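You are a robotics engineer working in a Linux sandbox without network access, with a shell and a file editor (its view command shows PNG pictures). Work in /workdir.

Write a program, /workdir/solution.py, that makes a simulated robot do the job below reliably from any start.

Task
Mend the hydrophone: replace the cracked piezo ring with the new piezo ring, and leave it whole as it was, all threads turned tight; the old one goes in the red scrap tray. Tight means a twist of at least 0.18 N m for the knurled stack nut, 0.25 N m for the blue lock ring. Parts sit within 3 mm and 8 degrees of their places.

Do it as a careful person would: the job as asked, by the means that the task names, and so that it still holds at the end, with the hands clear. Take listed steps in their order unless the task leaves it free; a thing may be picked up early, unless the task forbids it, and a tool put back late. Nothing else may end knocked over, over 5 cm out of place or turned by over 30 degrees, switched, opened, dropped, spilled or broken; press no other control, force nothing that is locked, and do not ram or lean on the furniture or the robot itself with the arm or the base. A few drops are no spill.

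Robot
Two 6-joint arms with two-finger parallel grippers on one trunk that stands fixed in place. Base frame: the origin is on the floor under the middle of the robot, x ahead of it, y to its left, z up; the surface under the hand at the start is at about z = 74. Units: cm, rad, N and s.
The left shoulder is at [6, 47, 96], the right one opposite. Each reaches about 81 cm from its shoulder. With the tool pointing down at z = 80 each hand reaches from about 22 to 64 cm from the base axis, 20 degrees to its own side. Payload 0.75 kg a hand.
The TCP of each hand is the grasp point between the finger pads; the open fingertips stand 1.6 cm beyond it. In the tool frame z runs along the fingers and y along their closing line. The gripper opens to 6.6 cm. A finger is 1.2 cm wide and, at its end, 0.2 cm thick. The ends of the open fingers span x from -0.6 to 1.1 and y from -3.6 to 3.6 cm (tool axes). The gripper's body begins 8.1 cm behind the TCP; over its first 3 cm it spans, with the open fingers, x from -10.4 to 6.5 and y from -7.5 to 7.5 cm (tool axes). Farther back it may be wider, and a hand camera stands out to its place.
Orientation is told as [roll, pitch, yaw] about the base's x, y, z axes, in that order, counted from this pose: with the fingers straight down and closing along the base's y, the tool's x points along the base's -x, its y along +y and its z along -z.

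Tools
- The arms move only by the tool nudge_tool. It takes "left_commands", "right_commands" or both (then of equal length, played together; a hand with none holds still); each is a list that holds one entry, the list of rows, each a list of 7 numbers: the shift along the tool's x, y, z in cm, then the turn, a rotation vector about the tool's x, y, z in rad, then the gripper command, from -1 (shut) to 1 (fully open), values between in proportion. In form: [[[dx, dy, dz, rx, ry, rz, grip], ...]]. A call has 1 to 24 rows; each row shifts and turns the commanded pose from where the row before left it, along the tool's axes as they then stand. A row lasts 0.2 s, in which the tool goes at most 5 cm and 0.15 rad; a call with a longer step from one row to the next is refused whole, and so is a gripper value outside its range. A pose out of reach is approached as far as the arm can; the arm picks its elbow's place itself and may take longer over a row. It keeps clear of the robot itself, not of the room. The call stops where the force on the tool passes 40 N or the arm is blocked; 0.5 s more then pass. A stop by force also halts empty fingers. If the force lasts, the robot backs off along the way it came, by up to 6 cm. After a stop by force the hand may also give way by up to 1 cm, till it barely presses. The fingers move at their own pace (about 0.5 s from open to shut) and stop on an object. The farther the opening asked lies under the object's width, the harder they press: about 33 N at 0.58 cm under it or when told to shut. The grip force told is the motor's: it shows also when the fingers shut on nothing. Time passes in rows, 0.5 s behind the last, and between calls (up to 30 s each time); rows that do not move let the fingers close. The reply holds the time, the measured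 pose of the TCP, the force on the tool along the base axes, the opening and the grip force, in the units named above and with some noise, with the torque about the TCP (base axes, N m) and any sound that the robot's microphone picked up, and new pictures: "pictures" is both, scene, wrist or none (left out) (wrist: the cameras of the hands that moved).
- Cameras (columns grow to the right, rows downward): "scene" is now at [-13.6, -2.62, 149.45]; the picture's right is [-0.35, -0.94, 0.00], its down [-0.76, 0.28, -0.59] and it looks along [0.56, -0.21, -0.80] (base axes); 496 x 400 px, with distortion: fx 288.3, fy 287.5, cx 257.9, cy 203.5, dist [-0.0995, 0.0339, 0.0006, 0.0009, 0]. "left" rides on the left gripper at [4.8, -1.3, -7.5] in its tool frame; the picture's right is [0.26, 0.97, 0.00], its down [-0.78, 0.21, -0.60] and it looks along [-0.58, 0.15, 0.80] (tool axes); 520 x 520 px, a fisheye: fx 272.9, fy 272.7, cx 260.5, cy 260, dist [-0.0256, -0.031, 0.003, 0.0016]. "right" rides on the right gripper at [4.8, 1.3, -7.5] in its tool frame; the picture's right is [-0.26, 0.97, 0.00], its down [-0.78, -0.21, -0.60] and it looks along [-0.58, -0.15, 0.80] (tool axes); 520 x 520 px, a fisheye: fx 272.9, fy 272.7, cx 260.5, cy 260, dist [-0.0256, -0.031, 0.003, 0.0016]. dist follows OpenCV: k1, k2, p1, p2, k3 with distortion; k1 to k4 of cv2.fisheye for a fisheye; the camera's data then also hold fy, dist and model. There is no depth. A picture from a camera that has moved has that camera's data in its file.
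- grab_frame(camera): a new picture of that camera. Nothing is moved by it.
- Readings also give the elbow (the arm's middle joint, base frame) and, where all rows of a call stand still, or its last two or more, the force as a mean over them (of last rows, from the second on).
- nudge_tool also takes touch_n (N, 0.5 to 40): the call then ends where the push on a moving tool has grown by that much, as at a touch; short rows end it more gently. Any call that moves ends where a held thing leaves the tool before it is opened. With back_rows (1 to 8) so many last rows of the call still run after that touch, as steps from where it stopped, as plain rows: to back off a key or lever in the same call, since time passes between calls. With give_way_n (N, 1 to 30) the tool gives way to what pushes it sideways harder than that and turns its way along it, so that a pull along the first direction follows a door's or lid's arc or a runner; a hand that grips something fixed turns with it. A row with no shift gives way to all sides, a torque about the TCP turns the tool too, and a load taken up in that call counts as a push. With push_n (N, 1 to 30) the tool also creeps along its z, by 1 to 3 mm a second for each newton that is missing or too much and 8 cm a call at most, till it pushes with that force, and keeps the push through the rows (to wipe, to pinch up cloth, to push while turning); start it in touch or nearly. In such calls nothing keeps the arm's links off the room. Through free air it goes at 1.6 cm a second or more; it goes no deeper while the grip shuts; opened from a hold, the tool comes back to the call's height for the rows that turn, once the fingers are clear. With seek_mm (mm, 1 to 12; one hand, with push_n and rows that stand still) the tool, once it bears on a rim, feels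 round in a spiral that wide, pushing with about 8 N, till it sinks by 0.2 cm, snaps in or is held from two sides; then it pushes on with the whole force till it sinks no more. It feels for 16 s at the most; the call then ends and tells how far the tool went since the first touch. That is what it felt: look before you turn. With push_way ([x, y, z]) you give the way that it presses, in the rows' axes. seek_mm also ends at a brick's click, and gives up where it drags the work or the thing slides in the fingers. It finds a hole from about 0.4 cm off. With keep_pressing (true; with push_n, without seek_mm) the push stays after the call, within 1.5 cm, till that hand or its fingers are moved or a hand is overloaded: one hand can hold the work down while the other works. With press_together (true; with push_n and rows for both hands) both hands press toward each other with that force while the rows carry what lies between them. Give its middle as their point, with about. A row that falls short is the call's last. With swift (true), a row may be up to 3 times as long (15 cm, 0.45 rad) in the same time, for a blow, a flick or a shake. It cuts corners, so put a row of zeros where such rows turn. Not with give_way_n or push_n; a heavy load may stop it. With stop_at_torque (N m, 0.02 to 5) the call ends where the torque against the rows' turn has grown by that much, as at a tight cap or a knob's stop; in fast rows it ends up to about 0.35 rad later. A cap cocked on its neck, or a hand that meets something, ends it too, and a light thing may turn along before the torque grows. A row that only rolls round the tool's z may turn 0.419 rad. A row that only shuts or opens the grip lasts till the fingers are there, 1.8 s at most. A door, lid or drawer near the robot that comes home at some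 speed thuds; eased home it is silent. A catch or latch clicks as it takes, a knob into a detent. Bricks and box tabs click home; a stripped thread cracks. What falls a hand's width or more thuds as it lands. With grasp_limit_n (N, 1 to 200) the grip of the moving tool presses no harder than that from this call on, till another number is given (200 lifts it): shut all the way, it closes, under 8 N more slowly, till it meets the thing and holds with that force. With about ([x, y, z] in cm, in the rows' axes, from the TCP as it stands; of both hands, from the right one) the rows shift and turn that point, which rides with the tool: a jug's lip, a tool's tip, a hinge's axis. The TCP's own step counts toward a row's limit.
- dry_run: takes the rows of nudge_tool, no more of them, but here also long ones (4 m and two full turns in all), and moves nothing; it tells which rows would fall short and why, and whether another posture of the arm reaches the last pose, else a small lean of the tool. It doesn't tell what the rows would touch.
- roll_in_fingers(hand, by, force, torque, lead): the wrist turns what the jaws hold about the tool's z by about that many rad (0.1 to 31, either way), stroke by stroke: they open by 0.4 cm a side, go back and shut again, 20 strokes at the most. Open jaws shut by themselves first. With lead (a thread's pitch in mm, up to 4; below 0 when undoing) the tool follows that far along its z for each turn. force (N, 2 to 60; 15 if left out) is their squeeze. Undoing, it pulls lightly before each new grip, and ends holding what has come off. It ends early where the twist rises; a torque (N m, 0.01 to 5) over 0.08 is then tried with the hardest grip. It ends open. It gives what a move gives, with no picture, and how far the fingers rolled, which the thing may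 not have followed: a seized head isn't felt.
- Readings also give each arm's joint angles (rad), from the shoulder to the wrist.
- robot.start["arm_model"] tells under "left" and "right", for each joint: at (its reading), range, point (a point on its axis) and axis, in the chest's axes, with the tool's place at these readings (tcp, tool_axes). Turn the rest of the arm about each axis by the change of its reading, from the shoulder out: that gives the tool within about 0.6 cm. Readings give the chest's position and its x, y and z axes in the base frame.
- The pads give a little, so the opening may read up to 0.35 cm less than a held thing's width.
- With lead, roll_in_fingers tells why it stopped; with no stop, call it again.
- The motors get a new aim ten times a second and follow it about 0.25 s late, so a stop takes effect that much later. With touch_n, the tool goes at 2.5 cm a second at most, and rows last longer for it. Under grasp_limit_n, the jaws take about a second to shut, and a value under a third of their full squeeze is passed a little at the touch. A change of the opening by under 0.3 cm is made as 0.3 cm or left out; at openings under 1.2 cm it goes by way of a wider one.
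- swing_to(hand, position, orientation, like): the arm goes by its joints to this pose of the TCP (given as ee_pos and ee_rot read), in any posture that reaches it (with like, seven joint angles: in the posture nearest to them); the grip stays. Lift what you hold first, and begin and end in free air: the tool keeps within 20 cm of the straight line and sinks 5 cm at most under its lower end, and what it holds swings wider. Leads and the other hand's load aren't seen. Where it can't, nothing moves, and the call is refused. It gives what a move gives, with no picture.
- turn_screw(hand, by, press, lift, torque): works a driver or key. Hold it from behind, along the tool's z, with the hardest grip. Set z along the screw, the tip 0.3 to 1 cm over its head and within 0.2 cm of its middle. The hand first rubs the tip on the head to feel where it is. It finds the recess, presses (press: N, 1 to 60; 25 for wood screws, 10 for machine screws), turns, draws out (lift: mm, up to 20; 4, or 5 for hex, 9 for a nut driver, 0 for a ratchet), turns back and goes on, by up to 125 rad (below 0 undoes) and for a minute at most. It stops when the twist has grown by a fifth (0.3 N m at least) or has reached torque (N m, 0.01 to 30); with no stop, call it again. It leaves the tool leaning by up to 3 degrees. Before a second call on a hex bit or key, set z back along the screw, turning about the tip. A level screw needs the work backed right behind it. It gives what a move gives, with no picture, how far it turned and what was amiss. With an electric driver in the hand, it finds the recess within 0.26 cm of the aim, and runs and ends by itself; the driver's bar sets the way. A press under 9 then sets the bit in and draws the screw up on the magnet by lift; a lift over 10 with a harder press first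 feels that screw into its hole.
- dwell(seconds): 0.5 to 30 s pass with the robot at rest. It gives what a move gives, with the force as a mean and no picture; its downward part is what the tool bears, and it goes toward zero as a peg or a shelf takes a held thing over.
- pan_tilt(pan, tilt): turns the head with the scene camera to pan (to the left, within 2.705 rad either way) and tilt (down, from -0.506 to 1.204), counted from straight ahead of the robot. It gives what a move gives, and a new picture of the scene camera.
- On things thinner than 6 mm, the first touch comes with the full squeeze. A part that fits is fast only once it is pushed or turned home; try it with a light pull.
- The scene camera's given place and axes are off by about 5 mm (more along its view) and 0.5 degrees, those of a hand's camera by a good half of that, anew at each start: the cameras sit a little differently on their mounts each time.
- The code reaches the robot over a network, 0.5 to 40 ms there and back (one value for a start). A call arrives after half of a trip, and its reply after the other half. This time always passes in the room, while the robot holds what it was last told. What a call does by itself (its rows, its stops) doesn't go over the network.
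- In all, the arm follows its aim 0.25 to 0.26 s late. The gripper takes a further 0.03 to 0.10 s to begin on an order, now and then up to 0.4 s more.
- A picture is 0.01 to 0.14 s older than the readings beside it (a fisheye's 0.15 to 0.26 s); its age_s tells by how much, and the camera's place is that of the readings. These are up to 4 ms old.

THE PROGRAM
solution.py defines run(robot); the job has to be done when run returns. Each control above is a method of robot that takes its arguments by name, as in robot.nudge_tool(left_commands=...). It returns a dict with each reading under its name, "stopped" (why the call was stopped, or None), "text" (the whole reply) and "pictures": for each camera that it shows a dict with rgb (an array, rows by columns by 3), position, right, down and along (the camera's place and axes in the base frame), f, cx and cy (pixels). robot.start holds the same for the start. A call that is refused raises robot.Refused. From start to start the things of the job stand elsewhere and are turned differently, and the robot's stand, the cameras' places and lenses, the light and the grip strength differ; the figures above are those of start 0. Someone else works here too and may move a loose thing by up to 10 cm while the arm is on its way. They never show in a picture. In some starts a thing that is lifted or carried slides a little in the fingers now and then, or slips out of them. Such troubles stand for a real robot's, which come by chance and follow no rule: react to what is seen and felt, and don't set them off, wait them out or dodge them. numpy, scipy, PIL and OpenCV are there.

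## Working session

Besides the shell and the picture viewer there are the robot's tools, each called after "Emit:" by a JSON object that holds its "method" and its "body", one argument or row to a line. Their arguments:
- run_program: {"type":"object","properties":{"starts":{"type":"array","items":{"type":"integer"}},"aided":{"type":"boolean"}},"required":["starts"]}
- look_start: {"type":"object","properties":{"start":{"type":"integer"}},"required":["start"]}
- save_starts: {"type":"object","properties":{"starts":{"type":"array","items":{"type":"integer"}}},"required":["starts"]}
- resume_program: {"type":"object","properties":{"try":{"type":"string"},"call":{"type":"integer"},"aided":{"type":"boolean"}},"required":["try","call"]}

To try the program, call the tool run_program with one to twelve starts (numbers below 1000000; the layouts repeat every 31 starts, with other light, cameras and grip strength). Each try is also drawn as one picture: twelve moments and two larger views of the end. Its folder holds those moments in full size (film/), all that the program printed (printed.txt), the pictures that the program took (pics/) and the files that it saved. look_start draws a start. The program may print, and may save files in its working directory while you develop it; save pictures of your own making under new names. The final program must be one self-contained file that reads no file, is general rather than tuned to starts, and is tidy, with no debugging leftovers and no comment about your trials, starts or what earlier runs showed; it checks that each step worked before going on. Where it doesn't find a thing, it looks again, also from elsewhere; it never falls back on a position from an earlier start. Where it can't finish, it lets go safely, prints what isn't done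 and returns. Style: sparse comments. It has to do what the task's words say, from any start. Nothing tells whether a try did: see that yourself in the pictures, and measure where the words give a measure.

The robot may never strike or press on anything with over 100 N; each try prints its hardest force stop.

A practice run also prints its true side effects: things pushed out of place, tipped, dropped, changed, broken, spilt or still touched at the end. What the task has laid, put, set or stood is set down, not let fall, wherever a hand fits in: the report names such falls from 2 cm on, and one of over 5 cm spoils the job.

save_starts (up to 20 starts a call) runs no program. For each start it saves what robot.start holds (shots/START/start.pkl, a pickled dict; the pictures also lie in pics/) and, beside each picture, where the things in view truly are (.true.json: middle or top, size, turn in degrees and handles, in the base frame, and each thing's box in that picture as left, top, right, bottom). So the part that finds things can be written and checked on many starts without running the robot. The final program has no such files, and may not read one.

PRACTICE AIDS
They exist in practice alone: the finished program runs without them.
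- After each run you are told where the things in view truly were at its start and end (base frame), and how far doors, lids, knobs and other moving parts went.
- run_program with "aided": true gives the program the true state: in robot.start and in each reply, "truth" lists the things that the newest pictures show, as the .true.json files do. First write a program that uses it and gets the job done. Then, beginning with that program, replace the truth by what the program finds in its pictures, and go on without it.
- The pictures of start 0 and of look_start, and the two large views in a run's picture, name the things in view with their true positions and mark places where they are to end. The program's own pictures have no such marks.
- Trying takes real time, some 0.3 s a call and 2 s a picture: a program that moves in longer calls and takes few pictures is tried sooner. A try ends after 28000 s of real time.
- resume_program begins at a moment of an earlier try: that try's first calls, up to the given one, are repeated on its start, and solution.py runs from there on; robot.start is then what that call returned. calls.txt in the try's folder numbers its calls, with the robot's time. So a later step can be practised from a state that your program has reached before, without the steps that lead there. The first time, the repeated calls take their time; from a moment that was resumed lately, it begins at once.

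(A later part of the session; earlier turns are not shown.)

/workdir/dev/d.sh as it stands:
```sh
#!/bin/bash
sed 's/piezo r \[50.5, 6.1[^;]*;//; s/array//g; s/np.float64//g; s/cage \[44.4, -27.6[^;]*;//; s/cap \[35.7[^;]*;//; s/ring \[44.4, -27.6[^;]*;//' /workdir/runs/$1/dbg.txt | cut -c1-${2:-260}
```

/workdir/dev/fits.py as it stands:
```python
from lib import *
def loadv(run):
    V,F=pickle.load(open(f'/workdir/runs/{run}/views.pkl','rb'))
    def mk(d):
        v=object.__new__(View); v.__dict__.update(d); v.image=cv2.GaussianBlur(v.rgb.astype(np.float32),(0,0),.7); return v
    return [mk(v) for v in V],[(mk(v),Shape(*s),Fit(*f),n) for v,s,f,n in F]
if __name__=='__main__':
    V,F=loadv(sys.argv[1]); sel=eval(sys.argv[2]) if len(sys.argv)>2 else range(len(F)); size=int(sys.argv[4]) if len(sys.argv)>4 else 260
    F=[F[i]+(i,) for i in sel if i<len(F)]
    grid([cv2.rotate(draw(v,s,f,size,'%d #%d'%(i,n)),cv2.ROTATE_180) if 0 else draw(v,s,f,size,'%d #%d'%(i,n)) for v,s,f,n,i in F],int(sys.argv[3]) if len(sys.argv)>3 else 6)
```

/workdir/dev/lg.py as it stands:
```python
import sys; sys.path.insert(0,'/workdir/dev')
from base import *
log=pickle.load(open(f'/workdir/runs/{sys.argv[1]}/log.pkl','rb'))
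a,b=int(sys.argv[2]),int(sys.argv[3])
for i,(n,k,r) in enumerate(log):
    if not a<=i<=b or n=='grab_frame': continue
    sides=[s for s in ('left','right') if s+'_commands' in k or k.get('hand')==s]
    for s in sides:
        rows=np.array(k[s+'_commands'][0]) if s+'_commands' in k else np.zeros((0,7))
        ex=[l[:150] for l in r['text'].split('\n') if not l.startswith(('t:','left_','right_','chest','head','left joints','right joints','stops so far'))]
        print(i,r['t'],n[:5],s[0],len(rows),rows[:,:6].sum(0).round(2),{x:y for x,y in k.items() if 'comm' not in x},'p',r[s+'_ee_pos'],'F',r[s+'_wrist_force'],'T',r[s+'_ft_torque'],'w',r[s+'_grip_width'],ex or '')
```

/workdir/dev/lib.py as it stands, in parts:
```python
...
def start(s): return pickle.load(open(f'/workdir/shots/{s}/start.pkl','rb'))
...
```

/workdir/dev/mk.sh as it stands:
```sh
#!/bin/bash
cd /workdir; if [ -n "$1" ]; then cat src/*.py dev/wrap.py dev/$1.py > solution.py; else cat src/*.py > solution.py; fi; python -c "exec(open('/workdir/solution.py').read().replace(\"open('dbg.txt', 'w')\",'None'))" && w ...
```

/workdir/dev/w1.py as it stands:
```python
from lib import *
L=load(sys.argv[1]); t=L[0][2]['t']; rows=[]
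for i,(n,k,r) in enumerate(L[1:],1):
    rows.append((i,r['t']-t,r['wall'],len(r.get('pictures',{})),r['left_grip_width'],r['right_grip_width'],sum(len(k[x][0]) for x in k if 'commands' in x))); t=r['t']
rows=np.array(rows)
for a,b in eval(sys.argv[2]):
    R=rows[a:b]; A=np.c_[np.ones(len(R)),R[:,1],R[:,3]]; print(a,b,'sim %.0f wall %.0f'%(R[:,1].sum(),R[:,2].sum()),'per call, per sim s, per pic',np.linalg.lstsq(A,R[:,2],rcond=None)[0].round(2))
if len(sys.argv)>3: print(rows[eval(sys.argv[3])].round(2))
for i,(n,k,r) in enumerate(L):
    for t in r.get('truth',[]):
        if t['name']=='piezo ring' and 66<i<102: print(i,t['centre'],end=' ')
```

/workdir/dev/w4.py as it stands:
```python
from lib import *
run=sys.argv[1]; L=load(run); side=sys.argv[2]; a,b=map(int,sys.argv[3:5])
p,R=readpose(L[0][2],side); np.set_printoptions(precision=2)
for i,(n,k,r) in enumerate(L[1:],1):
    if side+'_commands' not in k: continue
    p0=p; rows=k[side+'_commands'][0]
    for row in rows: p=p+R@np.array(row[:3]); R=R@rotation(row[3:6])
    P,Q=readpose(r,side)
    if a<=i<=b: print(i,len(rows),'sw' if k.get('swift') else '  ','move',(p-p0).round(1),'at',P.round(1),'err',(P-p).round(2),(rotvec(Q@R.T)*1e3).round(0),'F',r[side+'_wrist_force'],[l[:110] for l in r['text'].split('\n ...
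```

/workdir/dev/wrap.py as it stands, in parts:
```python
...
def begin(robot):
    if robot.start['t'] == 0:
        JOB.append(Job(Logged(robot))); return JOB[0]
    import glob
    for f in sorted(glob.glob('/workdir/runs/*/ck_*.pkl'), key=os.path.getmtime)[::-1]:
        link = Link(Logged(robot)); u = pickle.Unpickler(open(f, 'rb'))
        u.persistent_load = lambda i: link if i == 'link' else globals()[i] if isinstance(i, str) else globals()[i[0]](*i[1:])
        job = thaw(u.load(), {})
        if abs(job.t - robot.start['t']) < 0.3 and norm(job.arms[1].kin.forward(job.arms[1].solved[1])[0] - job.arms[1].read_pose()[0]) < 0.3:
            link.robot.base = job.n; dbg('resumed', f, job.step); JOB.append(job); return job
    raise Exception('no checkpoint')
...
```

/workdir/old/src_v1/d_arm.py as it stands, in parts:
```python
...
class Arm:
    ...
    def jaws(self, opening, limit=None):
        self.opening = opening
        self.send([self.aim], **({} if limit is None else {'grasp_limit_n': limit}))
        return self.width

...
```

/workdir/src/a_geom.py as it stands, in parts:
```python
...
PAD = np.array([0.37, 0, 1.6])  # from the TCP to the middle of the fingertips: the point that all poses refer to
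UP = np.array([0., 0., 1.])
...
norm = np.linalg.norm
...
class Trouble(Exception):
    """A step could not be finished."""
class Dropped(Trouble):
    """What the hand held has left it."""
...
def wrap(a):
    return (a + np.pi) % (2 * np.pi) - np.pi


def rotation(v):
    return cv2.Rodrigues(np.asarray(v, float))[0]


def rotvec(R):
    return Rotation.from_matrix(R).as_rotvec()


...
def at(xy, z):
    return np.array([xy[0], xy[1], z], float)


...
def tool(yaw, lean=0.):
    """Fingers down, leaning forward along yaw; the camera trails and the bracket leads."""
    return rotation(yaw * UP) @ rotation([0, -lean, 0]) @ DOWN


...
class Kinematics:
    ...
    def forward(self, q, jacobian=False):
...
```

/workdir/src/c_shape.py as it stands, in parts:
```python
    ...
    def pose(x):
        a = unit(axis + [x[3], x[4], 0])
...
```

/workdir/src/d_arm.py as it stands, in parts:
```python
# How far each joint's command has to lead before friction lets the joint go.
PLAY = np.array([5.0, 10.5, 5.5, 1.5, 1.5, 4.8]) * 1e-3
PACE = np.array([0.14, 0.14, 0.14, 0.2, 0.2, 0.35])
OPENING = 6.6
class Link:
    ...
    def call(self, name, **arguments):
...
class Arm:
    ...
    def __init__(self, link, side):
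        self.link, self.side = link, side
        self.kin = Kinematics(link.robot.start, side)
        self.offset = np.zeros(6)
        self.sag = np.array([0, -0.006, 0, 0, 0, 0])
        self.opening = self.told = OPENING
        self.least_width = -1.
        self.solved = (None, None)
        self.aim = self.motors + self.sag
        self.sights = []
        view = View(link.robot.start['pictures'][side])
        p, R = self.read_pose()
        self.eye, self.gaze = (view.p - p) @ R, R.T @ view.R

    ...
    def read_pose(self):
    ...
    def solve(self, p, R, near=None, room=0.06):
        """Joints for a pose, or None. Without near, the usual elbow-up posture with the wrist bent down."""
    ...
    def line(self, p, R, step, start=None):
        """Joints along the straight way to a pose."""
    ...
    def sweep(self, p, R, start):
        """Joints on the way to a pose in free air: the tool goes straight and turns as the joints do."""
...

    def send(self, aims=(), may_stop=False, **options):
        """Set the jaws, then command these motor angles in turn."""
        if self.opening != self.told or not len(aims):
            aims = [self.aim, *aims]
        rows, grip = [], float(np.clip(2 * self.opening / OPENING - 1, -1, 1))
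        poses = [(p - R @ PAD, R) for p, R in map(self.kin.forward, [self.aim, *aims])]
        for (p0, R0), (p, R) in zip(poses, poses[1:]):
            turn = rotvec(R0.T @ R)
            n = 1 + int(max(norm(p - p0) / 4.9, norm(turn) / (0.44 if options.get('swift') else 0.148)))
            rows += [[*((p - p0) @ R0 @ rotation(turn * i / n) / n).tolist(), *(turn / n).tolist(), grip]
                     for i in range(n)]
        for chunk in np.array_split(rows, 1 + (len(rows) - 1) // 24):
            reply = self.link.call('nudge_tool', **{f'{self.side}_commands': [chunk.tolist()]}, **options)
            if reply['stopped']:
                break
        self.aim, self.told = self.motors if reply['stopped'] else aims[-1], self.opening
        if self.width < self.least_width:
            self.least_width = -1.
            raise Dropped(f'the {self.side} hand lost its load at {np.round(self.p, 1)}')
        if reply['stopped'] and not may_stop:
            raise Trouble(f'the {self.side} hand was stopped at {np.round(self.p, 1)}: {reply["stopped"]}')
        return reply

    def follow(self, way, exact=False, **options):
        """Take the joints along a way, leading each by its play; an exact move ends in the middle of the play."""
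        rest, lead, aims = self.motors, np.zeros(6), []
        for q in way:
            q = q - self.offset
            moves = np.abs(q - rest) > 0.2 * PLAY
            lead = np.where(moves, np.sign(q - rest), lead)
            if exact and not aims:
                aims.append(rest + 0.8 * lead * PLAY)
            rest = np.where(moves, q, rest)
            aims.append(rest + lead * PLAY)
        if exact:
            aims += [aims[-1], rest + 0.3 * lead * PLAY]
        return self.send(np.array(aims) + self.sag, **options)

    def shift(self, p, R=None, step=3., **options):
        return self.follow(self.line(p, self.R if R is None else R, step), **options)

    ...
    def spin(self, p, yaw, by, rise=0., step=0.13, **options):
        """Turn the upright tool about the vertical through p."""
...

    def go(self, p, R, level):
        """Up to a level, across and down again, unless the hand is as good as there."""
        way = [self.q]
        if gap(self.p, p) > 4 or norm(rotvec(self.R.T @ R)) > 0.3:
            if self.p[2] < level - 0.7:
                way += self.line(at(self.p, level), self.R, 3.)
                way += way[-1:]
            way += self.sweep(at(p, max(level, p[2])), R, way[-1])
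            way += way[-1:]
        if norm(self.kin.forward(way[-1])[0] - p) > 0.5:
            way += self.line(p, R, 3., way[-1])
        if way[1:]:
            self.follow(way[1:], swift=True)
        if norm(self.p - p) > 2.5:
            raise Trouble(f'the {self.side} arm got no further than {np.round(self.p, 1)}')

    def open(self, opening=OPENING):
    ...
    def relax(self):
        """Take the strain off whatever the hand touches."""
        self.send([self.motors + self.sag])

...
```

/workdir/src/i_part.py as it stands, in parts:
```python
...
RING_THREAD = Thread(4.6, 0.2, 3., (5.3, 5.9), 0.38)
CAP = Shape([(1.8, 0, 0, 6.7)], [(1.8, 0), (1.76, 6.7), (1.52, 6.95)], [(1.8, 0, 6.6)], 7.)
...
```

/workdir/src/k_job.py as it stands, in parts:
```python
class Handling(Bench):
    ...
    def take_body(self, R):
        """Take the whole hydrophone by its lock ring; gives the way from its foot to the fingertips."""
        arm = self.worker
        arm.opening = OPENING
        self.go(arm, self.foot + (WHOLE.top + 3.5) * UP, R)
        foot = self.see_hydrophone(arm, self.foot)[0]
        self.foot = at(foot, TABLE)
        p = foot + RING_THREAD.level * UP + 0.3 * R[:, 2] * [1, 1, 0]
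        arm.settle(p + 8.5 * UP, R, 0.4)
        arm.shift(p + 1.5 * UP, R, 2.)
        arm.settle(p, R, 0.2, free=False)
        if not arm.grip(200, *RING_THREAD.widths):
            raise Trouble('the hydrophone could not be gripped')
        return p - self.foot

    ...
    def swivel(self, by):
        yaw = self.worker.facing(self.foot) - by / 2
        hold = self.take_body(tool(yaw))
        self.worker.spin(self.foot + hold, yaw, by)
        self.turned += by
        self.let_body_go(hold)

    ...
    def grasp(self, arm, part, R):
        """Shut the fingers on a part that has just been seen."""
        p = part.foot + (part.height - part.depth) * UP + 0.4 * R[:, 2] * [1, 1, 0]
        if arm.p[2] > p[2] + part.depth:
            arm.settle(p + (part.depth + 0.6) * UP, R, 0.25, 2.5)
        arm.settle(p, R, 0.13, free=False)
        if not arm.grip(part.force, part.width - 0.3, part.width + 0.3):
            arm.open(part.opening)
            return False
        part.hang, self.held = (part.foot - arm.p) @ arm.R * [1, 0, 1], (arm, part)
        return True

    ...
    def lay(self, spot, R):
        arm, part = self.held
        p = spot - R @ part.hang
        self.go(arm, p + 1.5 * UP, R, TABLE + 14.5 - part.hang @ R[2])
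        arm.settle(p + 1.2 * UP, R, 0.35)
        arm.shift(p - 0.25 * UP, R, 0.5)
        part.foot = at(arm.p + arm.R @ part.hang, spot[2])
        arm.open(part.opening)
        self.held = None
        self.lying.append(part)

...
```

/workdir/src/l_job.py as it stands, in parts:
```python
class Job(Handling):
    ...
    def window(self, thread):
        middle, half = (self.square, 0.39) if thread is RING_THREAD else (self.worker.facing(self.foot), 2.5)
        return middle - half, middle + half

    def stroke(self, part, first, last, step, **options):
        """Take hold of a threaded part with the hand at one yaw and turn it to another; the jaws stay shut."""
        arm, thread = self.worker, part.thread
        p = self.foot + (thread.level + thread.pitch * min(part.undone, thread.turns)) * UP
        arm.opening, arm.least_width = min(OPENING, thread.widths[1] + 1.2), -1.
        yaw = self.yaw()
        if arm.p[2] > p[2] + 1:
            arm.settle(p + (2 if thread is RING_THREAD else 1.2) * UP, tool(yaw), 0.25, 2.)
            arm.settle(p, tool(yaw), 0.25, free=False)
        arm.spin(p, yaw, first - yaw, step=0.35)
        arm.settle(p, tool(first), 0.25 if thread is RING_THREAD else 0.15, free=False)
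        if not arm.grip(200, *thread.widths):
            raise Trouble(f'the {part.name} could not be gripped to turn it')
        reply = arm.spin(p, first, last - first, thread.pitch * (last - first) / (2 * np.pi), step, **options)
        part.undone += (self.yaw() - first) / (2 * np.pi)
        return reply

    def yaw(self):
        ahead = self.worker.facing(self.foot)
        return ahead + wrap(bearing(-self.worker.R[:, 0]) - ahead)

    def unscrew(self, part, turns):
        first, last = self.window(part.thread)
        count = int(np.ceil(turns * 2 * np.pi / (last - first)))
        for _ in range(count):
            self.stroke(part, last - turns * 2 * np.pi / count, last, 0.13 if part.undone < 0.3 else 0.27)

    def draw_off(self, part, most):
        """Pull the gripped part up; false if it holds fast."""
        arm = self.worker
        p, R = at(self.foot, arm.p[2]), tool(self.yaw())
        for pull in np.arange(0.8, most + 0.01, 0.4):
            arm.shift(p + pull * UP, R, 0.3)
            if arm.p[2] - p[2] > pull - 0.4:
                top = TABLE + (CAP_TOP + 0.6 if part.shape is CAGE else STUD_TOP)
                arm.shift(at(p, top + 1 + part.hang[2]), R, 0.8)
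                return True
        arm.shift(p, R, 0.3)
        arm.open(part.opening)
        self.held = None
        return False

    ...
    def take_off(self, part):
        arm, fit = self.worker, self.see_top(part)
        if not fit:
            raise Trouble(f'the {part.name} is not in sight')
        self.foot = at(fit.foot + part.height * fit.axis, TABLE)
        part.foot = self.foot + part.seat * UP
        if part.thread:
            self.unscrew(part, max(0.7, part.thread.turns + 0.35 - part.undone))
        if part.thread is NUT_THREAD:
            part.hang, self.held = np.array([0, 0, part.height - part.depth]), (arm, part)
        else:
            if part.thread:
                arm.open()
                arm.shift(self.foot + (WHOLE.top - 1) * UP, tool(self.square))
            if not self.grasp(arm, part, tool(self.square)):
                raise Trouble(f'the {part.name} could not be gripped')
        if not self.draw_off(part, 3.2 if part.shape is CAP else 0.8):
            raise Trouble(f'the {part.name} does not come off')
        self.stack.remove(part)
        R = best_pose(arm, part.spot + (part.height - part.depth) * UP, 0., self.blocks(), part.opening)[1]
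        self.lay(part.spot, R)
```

```bash
cd /workdir && python - <<'E'
s=open('src/d_arm.py').read()
s=s.replace("PLAY = np.array([5.0, 10.5, 5.5, 1.5, 1.5, 4.8]) * 1e-3\n","PLAY = np.array([5.0, 11.5, 7.0, 1.6, 1.6, 5.5]) * 1e-3\nSAG = np.array([0, -0.006, 0, 0, 0, 0])\n")
s=s.replace("        self.sag = np.array([0, -0.006, 0, 0, 0, 0])\n","")
s=s.replace("        self.aim = self.motors + self.sag\n","        self.command, self.bias = self.read_pose(), np.zeros(3)\n")
a=s.index("    def send(self"); b=s.index("    def go(self")
s=s[:a]+'''    def send(self, aims=(), may_stop=False, **options):
        """Command motor angles in turn; a plain number among them is an opening for the jaws."""
        if self.opening != self.told or not len(aims):
            aims = [self.opening, *aims]
        rows = []
        for aim in aims:
            p0, R0 = self.command
            if np.isscalar(aim):
                self.opening = self.told = aim
            else:
                p, R = self.kin.forward(aim + SAG)
                self.command = p + self.bias, R
            p, R = self.command
            shift, turn = (p - R @ PAD - p0 + R0 @ PAD) @ R0, rotvec(R0.T @ R)
            n = 1 + int(max(norm(shift) / 4.9, norm(turn) / (0.44 if options.get('swift') else 0.148)))
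            grip = float(np.clip(2 * self.opening / OPENING - 1, -1, 1))
            rows += [[*(shift @ rotation(turn * i / n) / n).tolist(), *(turn / n).tolist(), grip] for i in range(n)]
        for chunk in np.array_split(rows, 1 + (len(rows) - 1) // 24):
            reply = self.link.call('nudge_tool', **{f'{self.side}_commands': [chunk.tolist()]}, **options)
            if reply['stopped']:
                self.command, self.bias = self.read_pose(), np.zeros(3)
                break
        if self.width < self.least_width:
            self.least_width = -1.
            raise Dropped(f'the {self.side} hand lost its load at {np.round(self.p, 1)}')
        if reply['stopped'] and not may_stop:
            raise Trouble(f'the {self.side} hand was stopped at {np.round(self.p, 1)}: {reply["stopped"]}')
        return reply

    def follow(self, way, exact=False, **options):
        """Take the joints along a way, leading each by its play; an exact move ends in the middle of the play."""
        rest, lead, aims = self.motors, np.zeros(6), []
        for q in way:
            if np.isscalar(q):
                aims.append(q)
                continue
            moves = np.abs(q - self.offset - rest) > 0.2 * PLAY
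            lead = np.where(moves, np.sign(q - self.offset - rest), lead)
            if exact and not aims:
                aims.append(rest + 0.8 * lead * PLAY)
            rest = np.where(moves, q - self.offset, rest)
            aims.append(rest + lead * PLAY)
        return self.send([*aims, aims[-1], *[rest + 0.3 * lead * PLAY] * exact], **options)

    def shift(self, p, R=None, step=3., **options):
        return self.follow(self.line(p, self.R if R is None else R, step), **options)

    def settle(self, p, R, within=0.1, step=1., free=True):
        """Move till the readings agree with a pose. What the misses teach is kept only if the hand is in free air."""
        bias = self.bias
        for _ in range(6 if free else 3):
            if norm(self.p - p) < within and norm(rotvec(self.R.T @ R)) < 0.04:
                break
            self.follow(self.line(p, R, step), exact=True)
            miss = np.clip(p - self.p, -0.6, 0.6)
            self.bias = self.bias + np.where(np.abs(miss) > 0.25, 0.7, 0.35) * miss
        if not free:
            self.bias = bias

    def orbit(self, p, yaw, by, step, rise=0., start=None):
        """Joints that turn the upright tool about the vertical through p."""
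        q, way = self.q if start is None else start, []
        for s in np.linspace(0, 1, 2 + int(abs(by) / step))[1:]:
            q = self.solve(p + s * rise * UP, tool(yaw + s * by), q, room=0.01)
            if q is None:
                raise Trouble(f'the {self.side} wrist cannot turn that far')
            way.append(q)
        return way

'''+s[b:]
s=s.replace("""            way += self.sweep(at(p, max(level, p[2])), R, way[-1])
            way += way[-1:]
        if norm(self.kin.forward(way[-1])[0] - p) > 0.5:
            way += self.line(p, R, 3., way[-1])
""","""            way += self.sweep(at(p, max(level, p[2])), R, way[-1])
        if norm(self.kin.forward(way[-1])[0] - p) > 0.8:
            way += way[1:][-1:] + self.line(p, R, 3., way[-1])
""")
s=s.replace("self.send([self.motors + self.sag])","self.send([self.motors])")
open('src/d_arm.py','w').write(s)

s=open('src/k_job.py').read()
s=s.replace("self.worker.spin(self.foot + hold, yaw, by)","self.worker.follow(self.worker.orbit(self.foot + hold, yaw, by, 0.13))")
s=s.replace("arm.settle(p, R, 0.13, free=False)","arm.settle(p, R, 0.1 + 0.08 * min(part.height, 2), free=False)")
s=s.replace("arm.settle(p + (part.depth + 0.6) * UP, R, 0.25, 2.5)","arm.settle(p + (part.depth + 0.6) * UP, R, 0.3, 2.5)")
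s=s.replace("arm.settle(p, R, 0.2, free=False)","arm.settle(p, R, 0.3, free=False)")
s=s.replace("""        arm.settle(p + 1.2 * UP, R, 0.35)
        arm.shift(p - 0.25 * UP, R, 0.5)""","""        arm.settle(p + 1.5 * UP, R, 0.5)
        arm.shift(p - 0.25 * UP, R, 0.6)""")
open('src/k_job.py','w').write(s)

s=open('src/l_job.py').read()
s=s.replace("(self.square, 0.39)","(self.square, 0.55)")
a=s.index("    def stroke(self"); b=s.index("    def yaw(self")
s=s[:a]+'''    def stroke(self, part, first, last, step, **options):
        """Take hold of a threaded part with the hand at one yaw and turn it to another; the jaws stay shut."""
        arm, thread, yaw = self.worker, part.thread, self.yaw()
        p = self.foot + (thread.level + thread.pitch * min(part.undone, thread.turns)) * UP
        arm.opening, arm.least_width = min(OPENING, thread.widths[1] + 1.2), -1.
        if arm.p[2] > p[2] + 1:
            arm.settle(p + (2 if thread is RING_THREAD else 1.2) * UP, tool(yaw), 0.25, 2.)
            arm.settle(p, tool(yaw), 0.25, free=False)
        back = arm.orbit(p, yaw, first - yaw, 0.4)
        forth = arm.orbit(p, first, last - first, step, thread.pitch * (last - first) / (2 * np.pi), back[-1])
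        if thread is RING_THREAD and not options and norm(arm.p - p) < 0.4:
            reply = arm.follow([*back, back[-1], 0., *forth], swift=True, grasp_limit_n=200)
        else:
            arm.follow(back, swift=True)
            arm.settle(p, tool(first), 0.25 if thread is RING_THREAD else 0.17, free=False)
            if not arm.grip(200, *thread.widths):
                raise Trouble(f'the {part.name} could not be gripped to turn it')
            reply = arm.follow(forth, swift=step > 0.14, **options)
        if not thread.widths[0] < arm.width < thread.widths[1]:
            raise Trouble(f'the {part.name} slipped while it was turned')
        part.undone += (self.yaw() - first) / (2 * np.pi)
        return reply

'''+s[b:]
s=s.replace("0.13 if part.undone < 0.3 else 0.27)","0.13 if part.undone < 0.1 else 0.3)")
s=s.replace("""        for pull in np.arange(0.8, most + 0.01, 0.4):
            arm.shift(p + pull * UP, R, 0.3)
            if arm.p[2] - p[2] > pull - 0.4:""","""        for pull in np.arange(1.5, most + 0.01, 0.5):
            arm.shift(p + pull * UP, R, 0.5)
            if arm.p[2] - p[2] > pull - 0.7:""").replace("3.2 if part.shape is CAP else 0.8","3.5 if part.shape is CAP else 1.5").replace("arm.shift(p, R, 0.3)","arm.shift(p, R, 0.5)")
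open('src/l_job.py','w').write(s)
s=open('dev/wrap.py').read()
s=s.replace("""        if abs(job.t - robot.start['t']) < 0.3 and""","""        for a in job.arms:
            if not hasattr(a, 'command'): p, R = a.kin.forward(a.aim); a.command, a.bias = (p, R), np.zeros(3)
        if abs(job.t - robot.start['t']) < 0.3 and""")
open('dev/wrap.py','w').write(s)
E
dev/mk.sh g1
```

```text
1470 solution.py
```

Emit:
{"method": "resume_program", "body": {
  "try": "031_start1",
  "call": 113,
  "aided": true
}}

```text
start 1: the program ran to its end; ended at 467 s after 117 calls; force stops 0; side effects: hy body is still touched; picture: runs/032_start1/film.png
truly, at the start (base frame, cm): hydrophone body middle [45.4, -7.0, 79.5], turned -87.0 degrees; piezo ring middle [50.5, 6.1, 74.7], turned 87.0 degrees; yellow guard cage middle [44.7, -7.0, 82.7], turned -87.0 degrees; black hydrophone cap middle [44.7, -7.0, 82.3], turned -87.0 degrees; blue lock ring middle [44.7, -7.0, 78.9], turned -87.0 degrees; red scrap tray top [39.5, 2.8, 74.4], turned -177.0 degrees; red scrap tray middle [39.5, 2.8, 75.2], turned -177.0 degrees; yellow jack plug middle [33.1, 26.9, 74.7], turned 177.0 degrees; red jack plug middle [36.8, 26.9, 74.7], turned 177.0 degrees; white jack plug middle [29.4, 26.9, 74.7], turned 177.0 degrees; blue jack plug middle [40.5, 26.9, 74.7], turned 177.0 degrees; green jack plug middle [44.2, 26.9, 74.7], turned 177.0 degrees; microphone foot middle [38.1, -42.9, 76.4], turned -105.0 degrees; microphone foot middle [31.1, -42.9, 76.4], turned -80.0 degrees; microphone foot middle [45.1, -42.9, 76.4], turned -65.0 degrees; hydrophone leaflet middle [71.8, -10.1, 87.3], turned -97.0 degrees
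truly, at the end (base frame, cm): hydrophone body middle [43.6, -8.4, 79.5], turned 69.0 degrees; piezo ring middle [39.6, -31.0, 74.7], turned 28.0 degrees; brass electrode middle [44.3, -8.6, 81.3], turned 69.0 degrees; piezo ring middle [44.3, -8.6, 82.4], turned 69.0 degrees; green insulator middle [44.3, -8.6, 83.6], turned 69.0 degrees; yellow guard cage middle [49.7, -16.2, 77.9], turned -3.0 degrees; knurled stack nut middle [44.3, -8.7, 85.1], turned 104.0 degrees; black hydrophone cap middle [49.7, -24.6, 77.5], turned -32.0 degrees; blue lock ring middle [49.6, -16.3, 74.7], turned 104.0 degrees; cracked piezo ring middle [44.3, -8.6, 80.2], turned 69.0 degrees; red scrap tray top [39.5, 2.8, 74.4], turned -177.0 degrees; red scrap tray middle [39.5, 2.8, 75.2], turned -177.0 degrees; hydrophone leaflet middle [71.8, -10.1, 87.3], turned -97.0 degrees; blue jack plug middle [40.5, 26.9, 74.7], turned 177.0 degrees; red jack plug middle [36.8, 26.9, 74.7], turned 177.0 degrees; green jack plug middle [44.2, 26.9, 74.7], turned 177.0 degrees
ff%d' % i, lambda j: j.take_off(j.stack[-1])) for i in range(2, 7)] + [('bare', around)]
                                  ~~~~~~~~~~^^^^^^^^^^^^^
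  File "solution.py", line 1364, in take_off
    raise Trouble(f'the {part.name} does not come off')
<run_path>.Trouble: the stack nut does not come off
```

```bash
cd /workdir; dev/d.sh 032_start1 170 | grep -v "^  File\|^    [~a-zT]" | head -60; python dev/lg.py 032_start1 108 117 | cut -c1-200; cd dev; python fits.py 032_start1 "range(8)" 4 300
```

```text
resumed /workdir/runs/031_start1/ck_113.pkl hold
     fit #115 h7.8 [44.57 -8.65 79.02] tilt [-1.5  1.3] s 0.66
   grip #140 r [44.41 -8.58 85.52] yaw 158 F [3.1, 2.8, 0.2] T [0.07, 0.02, 0.11] w 4.2
== off0 done #145 t=292 real 612 calls 391 body [43.6, -8.4, 79.5] y69 t0
     fit #147 h7.0 [44.47 -8.68 79.02] tilt [ 0.1 -0.2] s 0.71
   grip #151 r [44.48 -8.63 83.87] yaw 158 F [-4.1, -4.1, 1.8] T [0.18, -0.09, -0.05] w 3.58
   !! #152 None pop
== off1 done #156 t=312 real 665 calls 443 body [43.6, -8.4, 79.5] y69 t0
== around done #167 t=328 real 706 calls 485 body [43.6, -8.4, 79.5] y69 t0
     fit #169 h0.9 [44.33 -8.67 84.08] tilt [-0.3  0.3] s 0.75
   grip #178 r [44.21 -8.76 84.54] yaw -95 F [-3.1, -4.1, -0.3] T [0.02, -0.1, -0.01] w 2.48
   grip #185 r [44.26 -8.88 84.39] yaw -96 F [-1.9, -2.5, -0.5] T [0.08, -0.19, -0.01] w 2.48
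   grip #191 r [44.23 -8.75 84.74] yaw -96 F [-2.9, -2.9, 0.1] T [-0.04, -0.04, -0.02] w 2.45
   grip #196 r [44.33 -8.54 84.76] yaw -96 F [6.9, 7.1, 2.0] T [-0.09, 0.24, -0.04] w 2.4
   grip #202 r [44.29 -8.84 84.74] yaw -96 F [0.5, 1.0, -0.6] T [0.12, -0.01, 0.04] w 2.4
   grip #208 r [44.29 -8.71 84.88] yaw -96 F [5.1, 4.1, 0.7] T [-0.08, 0.04, 0.02] w 2.4
   grip #214 r [44.19 -8.77 84.62] yaw -95 F [-0.1, -0.2, -0.6] T [0.08, -0.19, -0.04] w 2.45
   grip #220 r [44.27 -8.87 84.7 ] yaw -96 F [-3.9, -5.3, -1.2] T [0.02, -0.29, 0.0] w 2.45
   grip #226 r [44.32 -8.54 84.92] yaw -95 F [3.5, 3.1, -0.1] T [0.02, -0.06, -0.05] w 2.48
Traceback (most recent call last):
<run_path>.Trouble: the stack nut does not come off

real 1004 s
108 449.9 nudge r 18 [ 1.1   2.36  0.47  0.02 -0.01 -4.96] {'swift': True} p [43.85, -8.8, 86.16] F [-0.9, -0.4, 0.2] T [-0.05, -0.07, -0.06] w 2.45 
109 453.7 nudge r 15 [ 1.02 -2.07 -0.01 -0.02 -0.02  4.96] {'swift': True} p [44.15, -8.91, 85.55] F [9.8, 7.7, -2.2] T [-0.09, 0.03, 0.1] w 3.75 
110 455.0 nudge r 4 [-0.21  0.33  0.24  0.   -0.   -0.  ] {} p [44.2, -8.91, 85.63] F [6.8, 6.3, -1.7] T [-0.06, 0.02, -0.04] w 3.75 
111 456.3 nudge r 4 [-0.03  0.07 -0.47 -0.    0.    0.  ] {} p [44.15, -8.9, 86.14] F [0.4, 0.1, -2.2] T [0.01, -0.07, 0.09] w 3.75 
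112 457.6 nudge r 4 [-0.12  0.   -0.14  0.   -0.   -0.  ] {} p [44.25, -8.93, 86.32] F [8.1, 7.9, -0.5] T [0.03, 0.11, -0.02] w 3.75 
113 458.5 nudge r 1 [-0. -0. -0.  0.  0.  0.] {'grasp_limit_n': 200} p [44.26, -8.94, 86.33] F [3.5, 3.1, -0.1] T [0.02, -0.06, -0.05] w 2.48 
114 462.7 nudge r 18 [ 1.29  2.3   0.29  0.02 -0.01 -4.96] {'swift': True} p [44.12, -8.69, 86.34] F [6.7, 7.5, 1.9] T [-0.11, 0.05, -0.08] w 2.48 
115 464.2 nudge r 5 [ 0.22 -0.23 -1.69  0.01  0.01 -0.  ] {} p [44.09, -8.74, 87.07] F [1.5, 2.1, -3.7] T [0.05, -0.07, 0.0] w 2.48 
116 465.3 nudge r 3 [-0.34  0.24  2.46 -0.01 -0.02 -0.  ] {} p [44.17, -8.71, 86.32] F [1.0, 0.7, 3.9] T [-0.07, 0.07, -0.04] w 2.48 
117 466.7 nudge r 1 [ 0. -0. -0.  0.  0.  0.] {} p [44.13, -8.75, 86.32] F [-1.7, -2.3, -0.5] T [0.04, -0.08, -0.01] w 4.17 
```

```bash
cd /workdir && python dev/lg.py 032_start1 37 43 | cut -c1-200; cat dev/e15.py dev/e14.py | head -40; python dev/lg.py 020_start1 0 400 | grep -v "rows\|pictures" | tail -14 | cut -c1-200; cd dev; python w1.py 032_start1 "[(0,27),(27,43),(43,54),(54,117)]"
```

```text
37 300.7 nudge r 4 [ 0.16 -0.12 -0.1   0.    0.   -0.  ] {} p [44.1, -8.5, 85.26] F [-1.9, -1.9, 0.0] T [-0.03, 0.07, -0.06] w 5.2 
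38 301.6 nudge r 1 [ 0. -0.  0.  0.  0.  0.] {'grasp_limit_n': 200} p [44.11, -8.53, 85.27] F [-4.1, -4.1, 1.8] T [0.18, -0.09, -0.05] w 3.58 
39 303.1 nudge r 5 [ 0.14 -0.13 -2.55  0.02  0.01 -0.01] {} p [44.0, -8.64, 86.25] F [0.3, 0.6, -4.2] T [0.07, -0.07, -0.07] w 3.58 ['heard: pop']
40 305.4 nudge r 9 [-0.01  0.07 -5.6   0.   -0.   -0.  ] {} p [44.07, -8.53, 91.93] F [1.8, 3.6, -2.8] T [-0.06, -0.01, -0.05] w 3.58 
41 309.0 nudge r 15 [14.63  2.19 12.05 -0.03  0.01  1.78] {'swift': True} p [49.99, -24.7, 82.11] F [0.7, 0.2, 1.8] T [-0.07, 0.08, 0.11] w 3.58 
42 310.5 nudge r 5 [-0.25  0.42  1.75  0.    0.   -0.02] {} p [49.85, -24.41, 80.51] F [-0.2, -0.7, 6.8] T [-0.05, 0.08, -0.07] w 3.58 
43 311.9 nudge r 1 [ 0.  0. -0.  0.  0.  0.] {} p [49.88, -24.45, 80.51] F [1.2, 0.4, -0.4] T [0.0, 0.1, 0.04] w 5.28 
def run(robot):
    robot, L, R = setup(robot)
    try:
        st = L.st; st['last'] = robot.dwell(seconds=0.5); L.sync(); R.sync(); L.grip = 0; R.grip = 1
        C = np.array([44.4, -15.1, 0]); T = tool(np.radians(40))
        R.to(C + 84.5 * Z, T, n=1, step=1); R.hand(-1, grasp_limit_n=200); R.show('cap')
        T = tool(np.radians(20)); R.to(C + 84.5 * Z, T, turn=0.05); snap(robot, 'right')
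        hold(L, np.array([44.3, -15.2, 0]), np.radians(-38))
        for z in (85.5, 86.5, 87.5, 88.5, 90, 94):
            R.to(C + z * Z, T, step=0.3); R.show('lift'); L.show('    '); snap(robot, 'left')
        snap(robot, 'right')
    finally:
        robot.save()
def run(robot):
    robot, L, R = setup(robot)
    try:
        st = L.st; st['last'] = robot.dwell(seconds=0.5); L.sync(); R.sync(); L.grip = 0; R.grip = 1
        C = np.array([44.4, -15.1, 0]); T = tool(np.radians(40))
        spin(R, -1.5); R.to(C + 85.8 * Z, T, n=1, step=1); R.show(); R.hand(-1, grasp_limit_n=15); R.show('cage')
        for z in (87, 89, 92, 96):
            R.to(C + z * Z, T, step=0.5); R.show('lift'); snap(robot, 'right')
        P = np.array([44., -28, 0]); R.to(P + 96 * Z, T); R.to(P + 83 * Z, T, n=1); R.to(P + 81.0 * Z, T, step=0.3); R.show('park'); snap(robot, 'right')
        R.hand(1); R.to(P + 90 * Z, T); R.to(C + 90 * Z, T, n=1); snap(robot, 'right')
        R.to(C + 84.5 * Z, T, n=1, step=1); R.hand(-1); R.show('cap')
        for z in (85, 85.5, 86, 87, 90, 94):
            R.to(C + z * Z, T, step=0.3); R.show('lift'); snap(robot, 'right')
    finally:
        robot.save()
3 176.0 nudge r 1 [ 0.46  0.13  0.47 -0.    0.01 -0.  ] {} p [44.44, -15.27, 84.71] F [-0.1, 0.9, 2.0] T [0.01, 0.03, -0.01] w 6.6 
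4 177.4 nudge r 1 [0 0 0 0 0 0] {'grasp_limit_n': 200} p [44.42, -15.27, 84.67] F [0.9, 1.5, 4.8] T [-0.2, -0.08, 0.05] w 3.55 
5 179.5 nudge r 8 [-0.47 -0.06 -0.48 -0.   -0.01  0.35] {} p [44.41, -15.25, 84.68] F [-6.3, -4.6, -1.6] T [0.05, -0.25, 0.14] w 3.55 
7 181.0 nudge l 5 [ 2.41 -2.   13.36 -0.06 -0.02  0.08] {} p [37.88, -10.89, 79.52] F [-3.8, 7.7, 2.9] T [0.05, 0.01, 0.03] w 3.3 
8 181.8 nudge l 1 [-0.01  0.25  0.43 -0.    0.    0.01] {} p [37.96, -11.49, 79.27] F [-4.3, 7.8, 3.8] T [0.01, 0.04, 0.12] w 3.3 
9 183.9 nudge l 8 [-0.09 -0.3   3.57  0.01 -0.   -0.01] {} p [39.76, -13.0, 76.6] F [-4.4, 10.0, 2.6] T [-0.09, 0.04, -0.01] w 3.3 
10 184.6 nudge l 1 [ 0.04 -0.27  0.39  0.01  0.01  0.  ] {} p [40.15, -13.04, 76.37] F [-3.6, 10.6, 3.8] T [-0.13, 0.07, 0.02] w 3.3 
11 185.5 nudge l 1 [0 0 0 0 0 0] {} p [40.2, -13.06, 76.33] F [-2.8, 4.8, 3.5] T [0.0, 0.12, 0.03] w 1.55 
12 186.8 nudge r 4 [ 0.01 -0.   -1.    0.   -0.    0.  ] {} p [44.29, -15.41, 84.69] F [-5.6, -5.1, -8.3] T [0.2, -0.18, -0.02] w 3.55 
14 188.2 nudge r 4 [ 0.01 -0.   -1.    0.   -0.    0.  ] {} p [44.33, -15.39, 85.47] F [-0.6, 0.3, -4.1] T [0.07, -0.01, 0.02] w 3.55 ['heard: pop']
16 189.5 nudge r 4 [ 0.01 -0.   -1.    0.   -0.    0.  ] {} p [44.28, -15.41, 86.43] F [0.9, 0.6, -4.2] T [0.06, -0.02, 0.01] w 3.55 
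18 190.9 nudge r 4 [ 0.01 -0.   -1.    0.   -0.    0.  ] {} p [44.34, -15.35, 87.38] F [-0.7, 0.9, -3.9] T [0.08, 0.0, -0.01] w 3.55 
20 192.4 nudge r 5 [ 0.01 -0.01 -1.5   0.   -0.    0.  ] {} p [44.37, -15.35, 88.94] F [0.0, 1.1, -3.7] T [0.08, -0.01, 0.03] w 3.55 
22 195.8 nudge r 14 [ 0.03 -0.02 -4.    0.   -0.    0.  ] {} p [44.53, -15.26, 93.04] F [-0.2, 1.3, -4.1] T [0.08, -0.02, 0.03] w 3.55 
0 27 sim 89 wall 353 per call, per sim s, per pic [-0.56  4.1   1.74]
27 43 sim 30 wall 91 per call, per sim s, per pic [-0.73  3.41  1.03]
43 54 sim 17 wall 42 per call, per sim s, per pic [0.04 2.   1.33]
54 117 sim 138 wall 516 per call, per sim s, per pic [-0.9   4.14  0.61]
67 [39.6, -31.0, 74.7] 67 [44.3, -8.6, 82.4] 68 [39.6, -31.0, 74.7] 68 [44.3, -8.7, 82.4] 69 [39.6, -31.0, 74.7] 69 [44.3, -8.7, 82.4] 70 [39.6, -31.0, 74.7] 70 [44.3, -8.7, 82.4] 71 [39.6, -31.0, 74.7] 71 [44.3, -8.7, 82.4] 72 [39.6, -31.0, 74.7] 72 [44.3, -8.7, 82.4] 73 [39.6, -31.0, 74.7] 73 [44.3, -8.6, 82.4] 74 [39.6, -31.0, 74.7] 74 [44.3, -8.7, 82.4] 75 [39.6, -31.0, 74.7] 75 [44.3, -8.7, 82.4] 76 [39.6, -31.0, 74.7] 76 [44.3, -8.7, 82.4] 77 [39.6, -31.0, 74.7] 77 [44.3, -8.7, 82.4] 78 [39.6, -31.0, 74.7] 78 [44.2, -8.7, 82.4] 79 [39.6, -31.0, 74.7] 79 [44.3, -8.6, 82.4] 80 [39.6, -31.0, 74.7] 80 [44.3, -8.7, 82.4] 81 [39.6, -31.0, 74.7] 81 [44.3, -8.7, 82.4] 82 [39.6, -31.0, 74.7] 82 [44.3, -8.7, 82.4] 83 [39.6, -31.0, 74.7] 83 [44.3, -8.7, 82.4] 84 [39.6, -31.0, 74.7] 84 [44.3, -8.7, 82.4] 85 [39.6, -31.0, 74.7] 85 [44.3, -8.7, 82.4] 86 [39.6, -31.0, 74.7] 86 [44.3, -8.7, 82.4] 87 [39.6, -31.0, 74.7] 87 [44.3, -8.7, 82.4] 88 [39.6, -31.0, 74.7] 88 [44.3, -8.7, 82.4] 89 [39.6, -31.0, 74.7] 89 [44.3, -8.7, 82.4] 90 [39.6, -31.0, 74.7] 90 [44.3, -8.6, 82.4] 91 [39.6, -31.0, 74.7] 91 [44.3, -8.7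, 82.4] 92 [39.6, -31.0, 74.7] 92 [44.3, -8.7, 82.4] 93 [39.6, -31.0, 74.7] 93 [44.3, -8.7, 82.4] 94 [39.6, -31.0, 74.7] 94 [44.3, -8.7, 82.4] 95 [39.6, -31.0, 74.7] 95 [44.3, -8.7, 82.4] 96 [39.6, -31.0, 74.7] 96 [44.3, -8.6, 82.4] 97 [39.6, -31.0, 74.7] 97 [44.3, -8.7, 82.4] 98 [39.6, -31.0, 74.7] 98 [44.3, -8.7, 82.4] 99 [39.6, -31.0, 74.7] 99 [44.3, -8.7, 82.4] 100 [39.6, -31.0, 74.7] 100 [44.3, -8.7, 82.4] 101 [39.6, -31.0, 74.7] 101 [44.1, -8.7, 82.4] 
```

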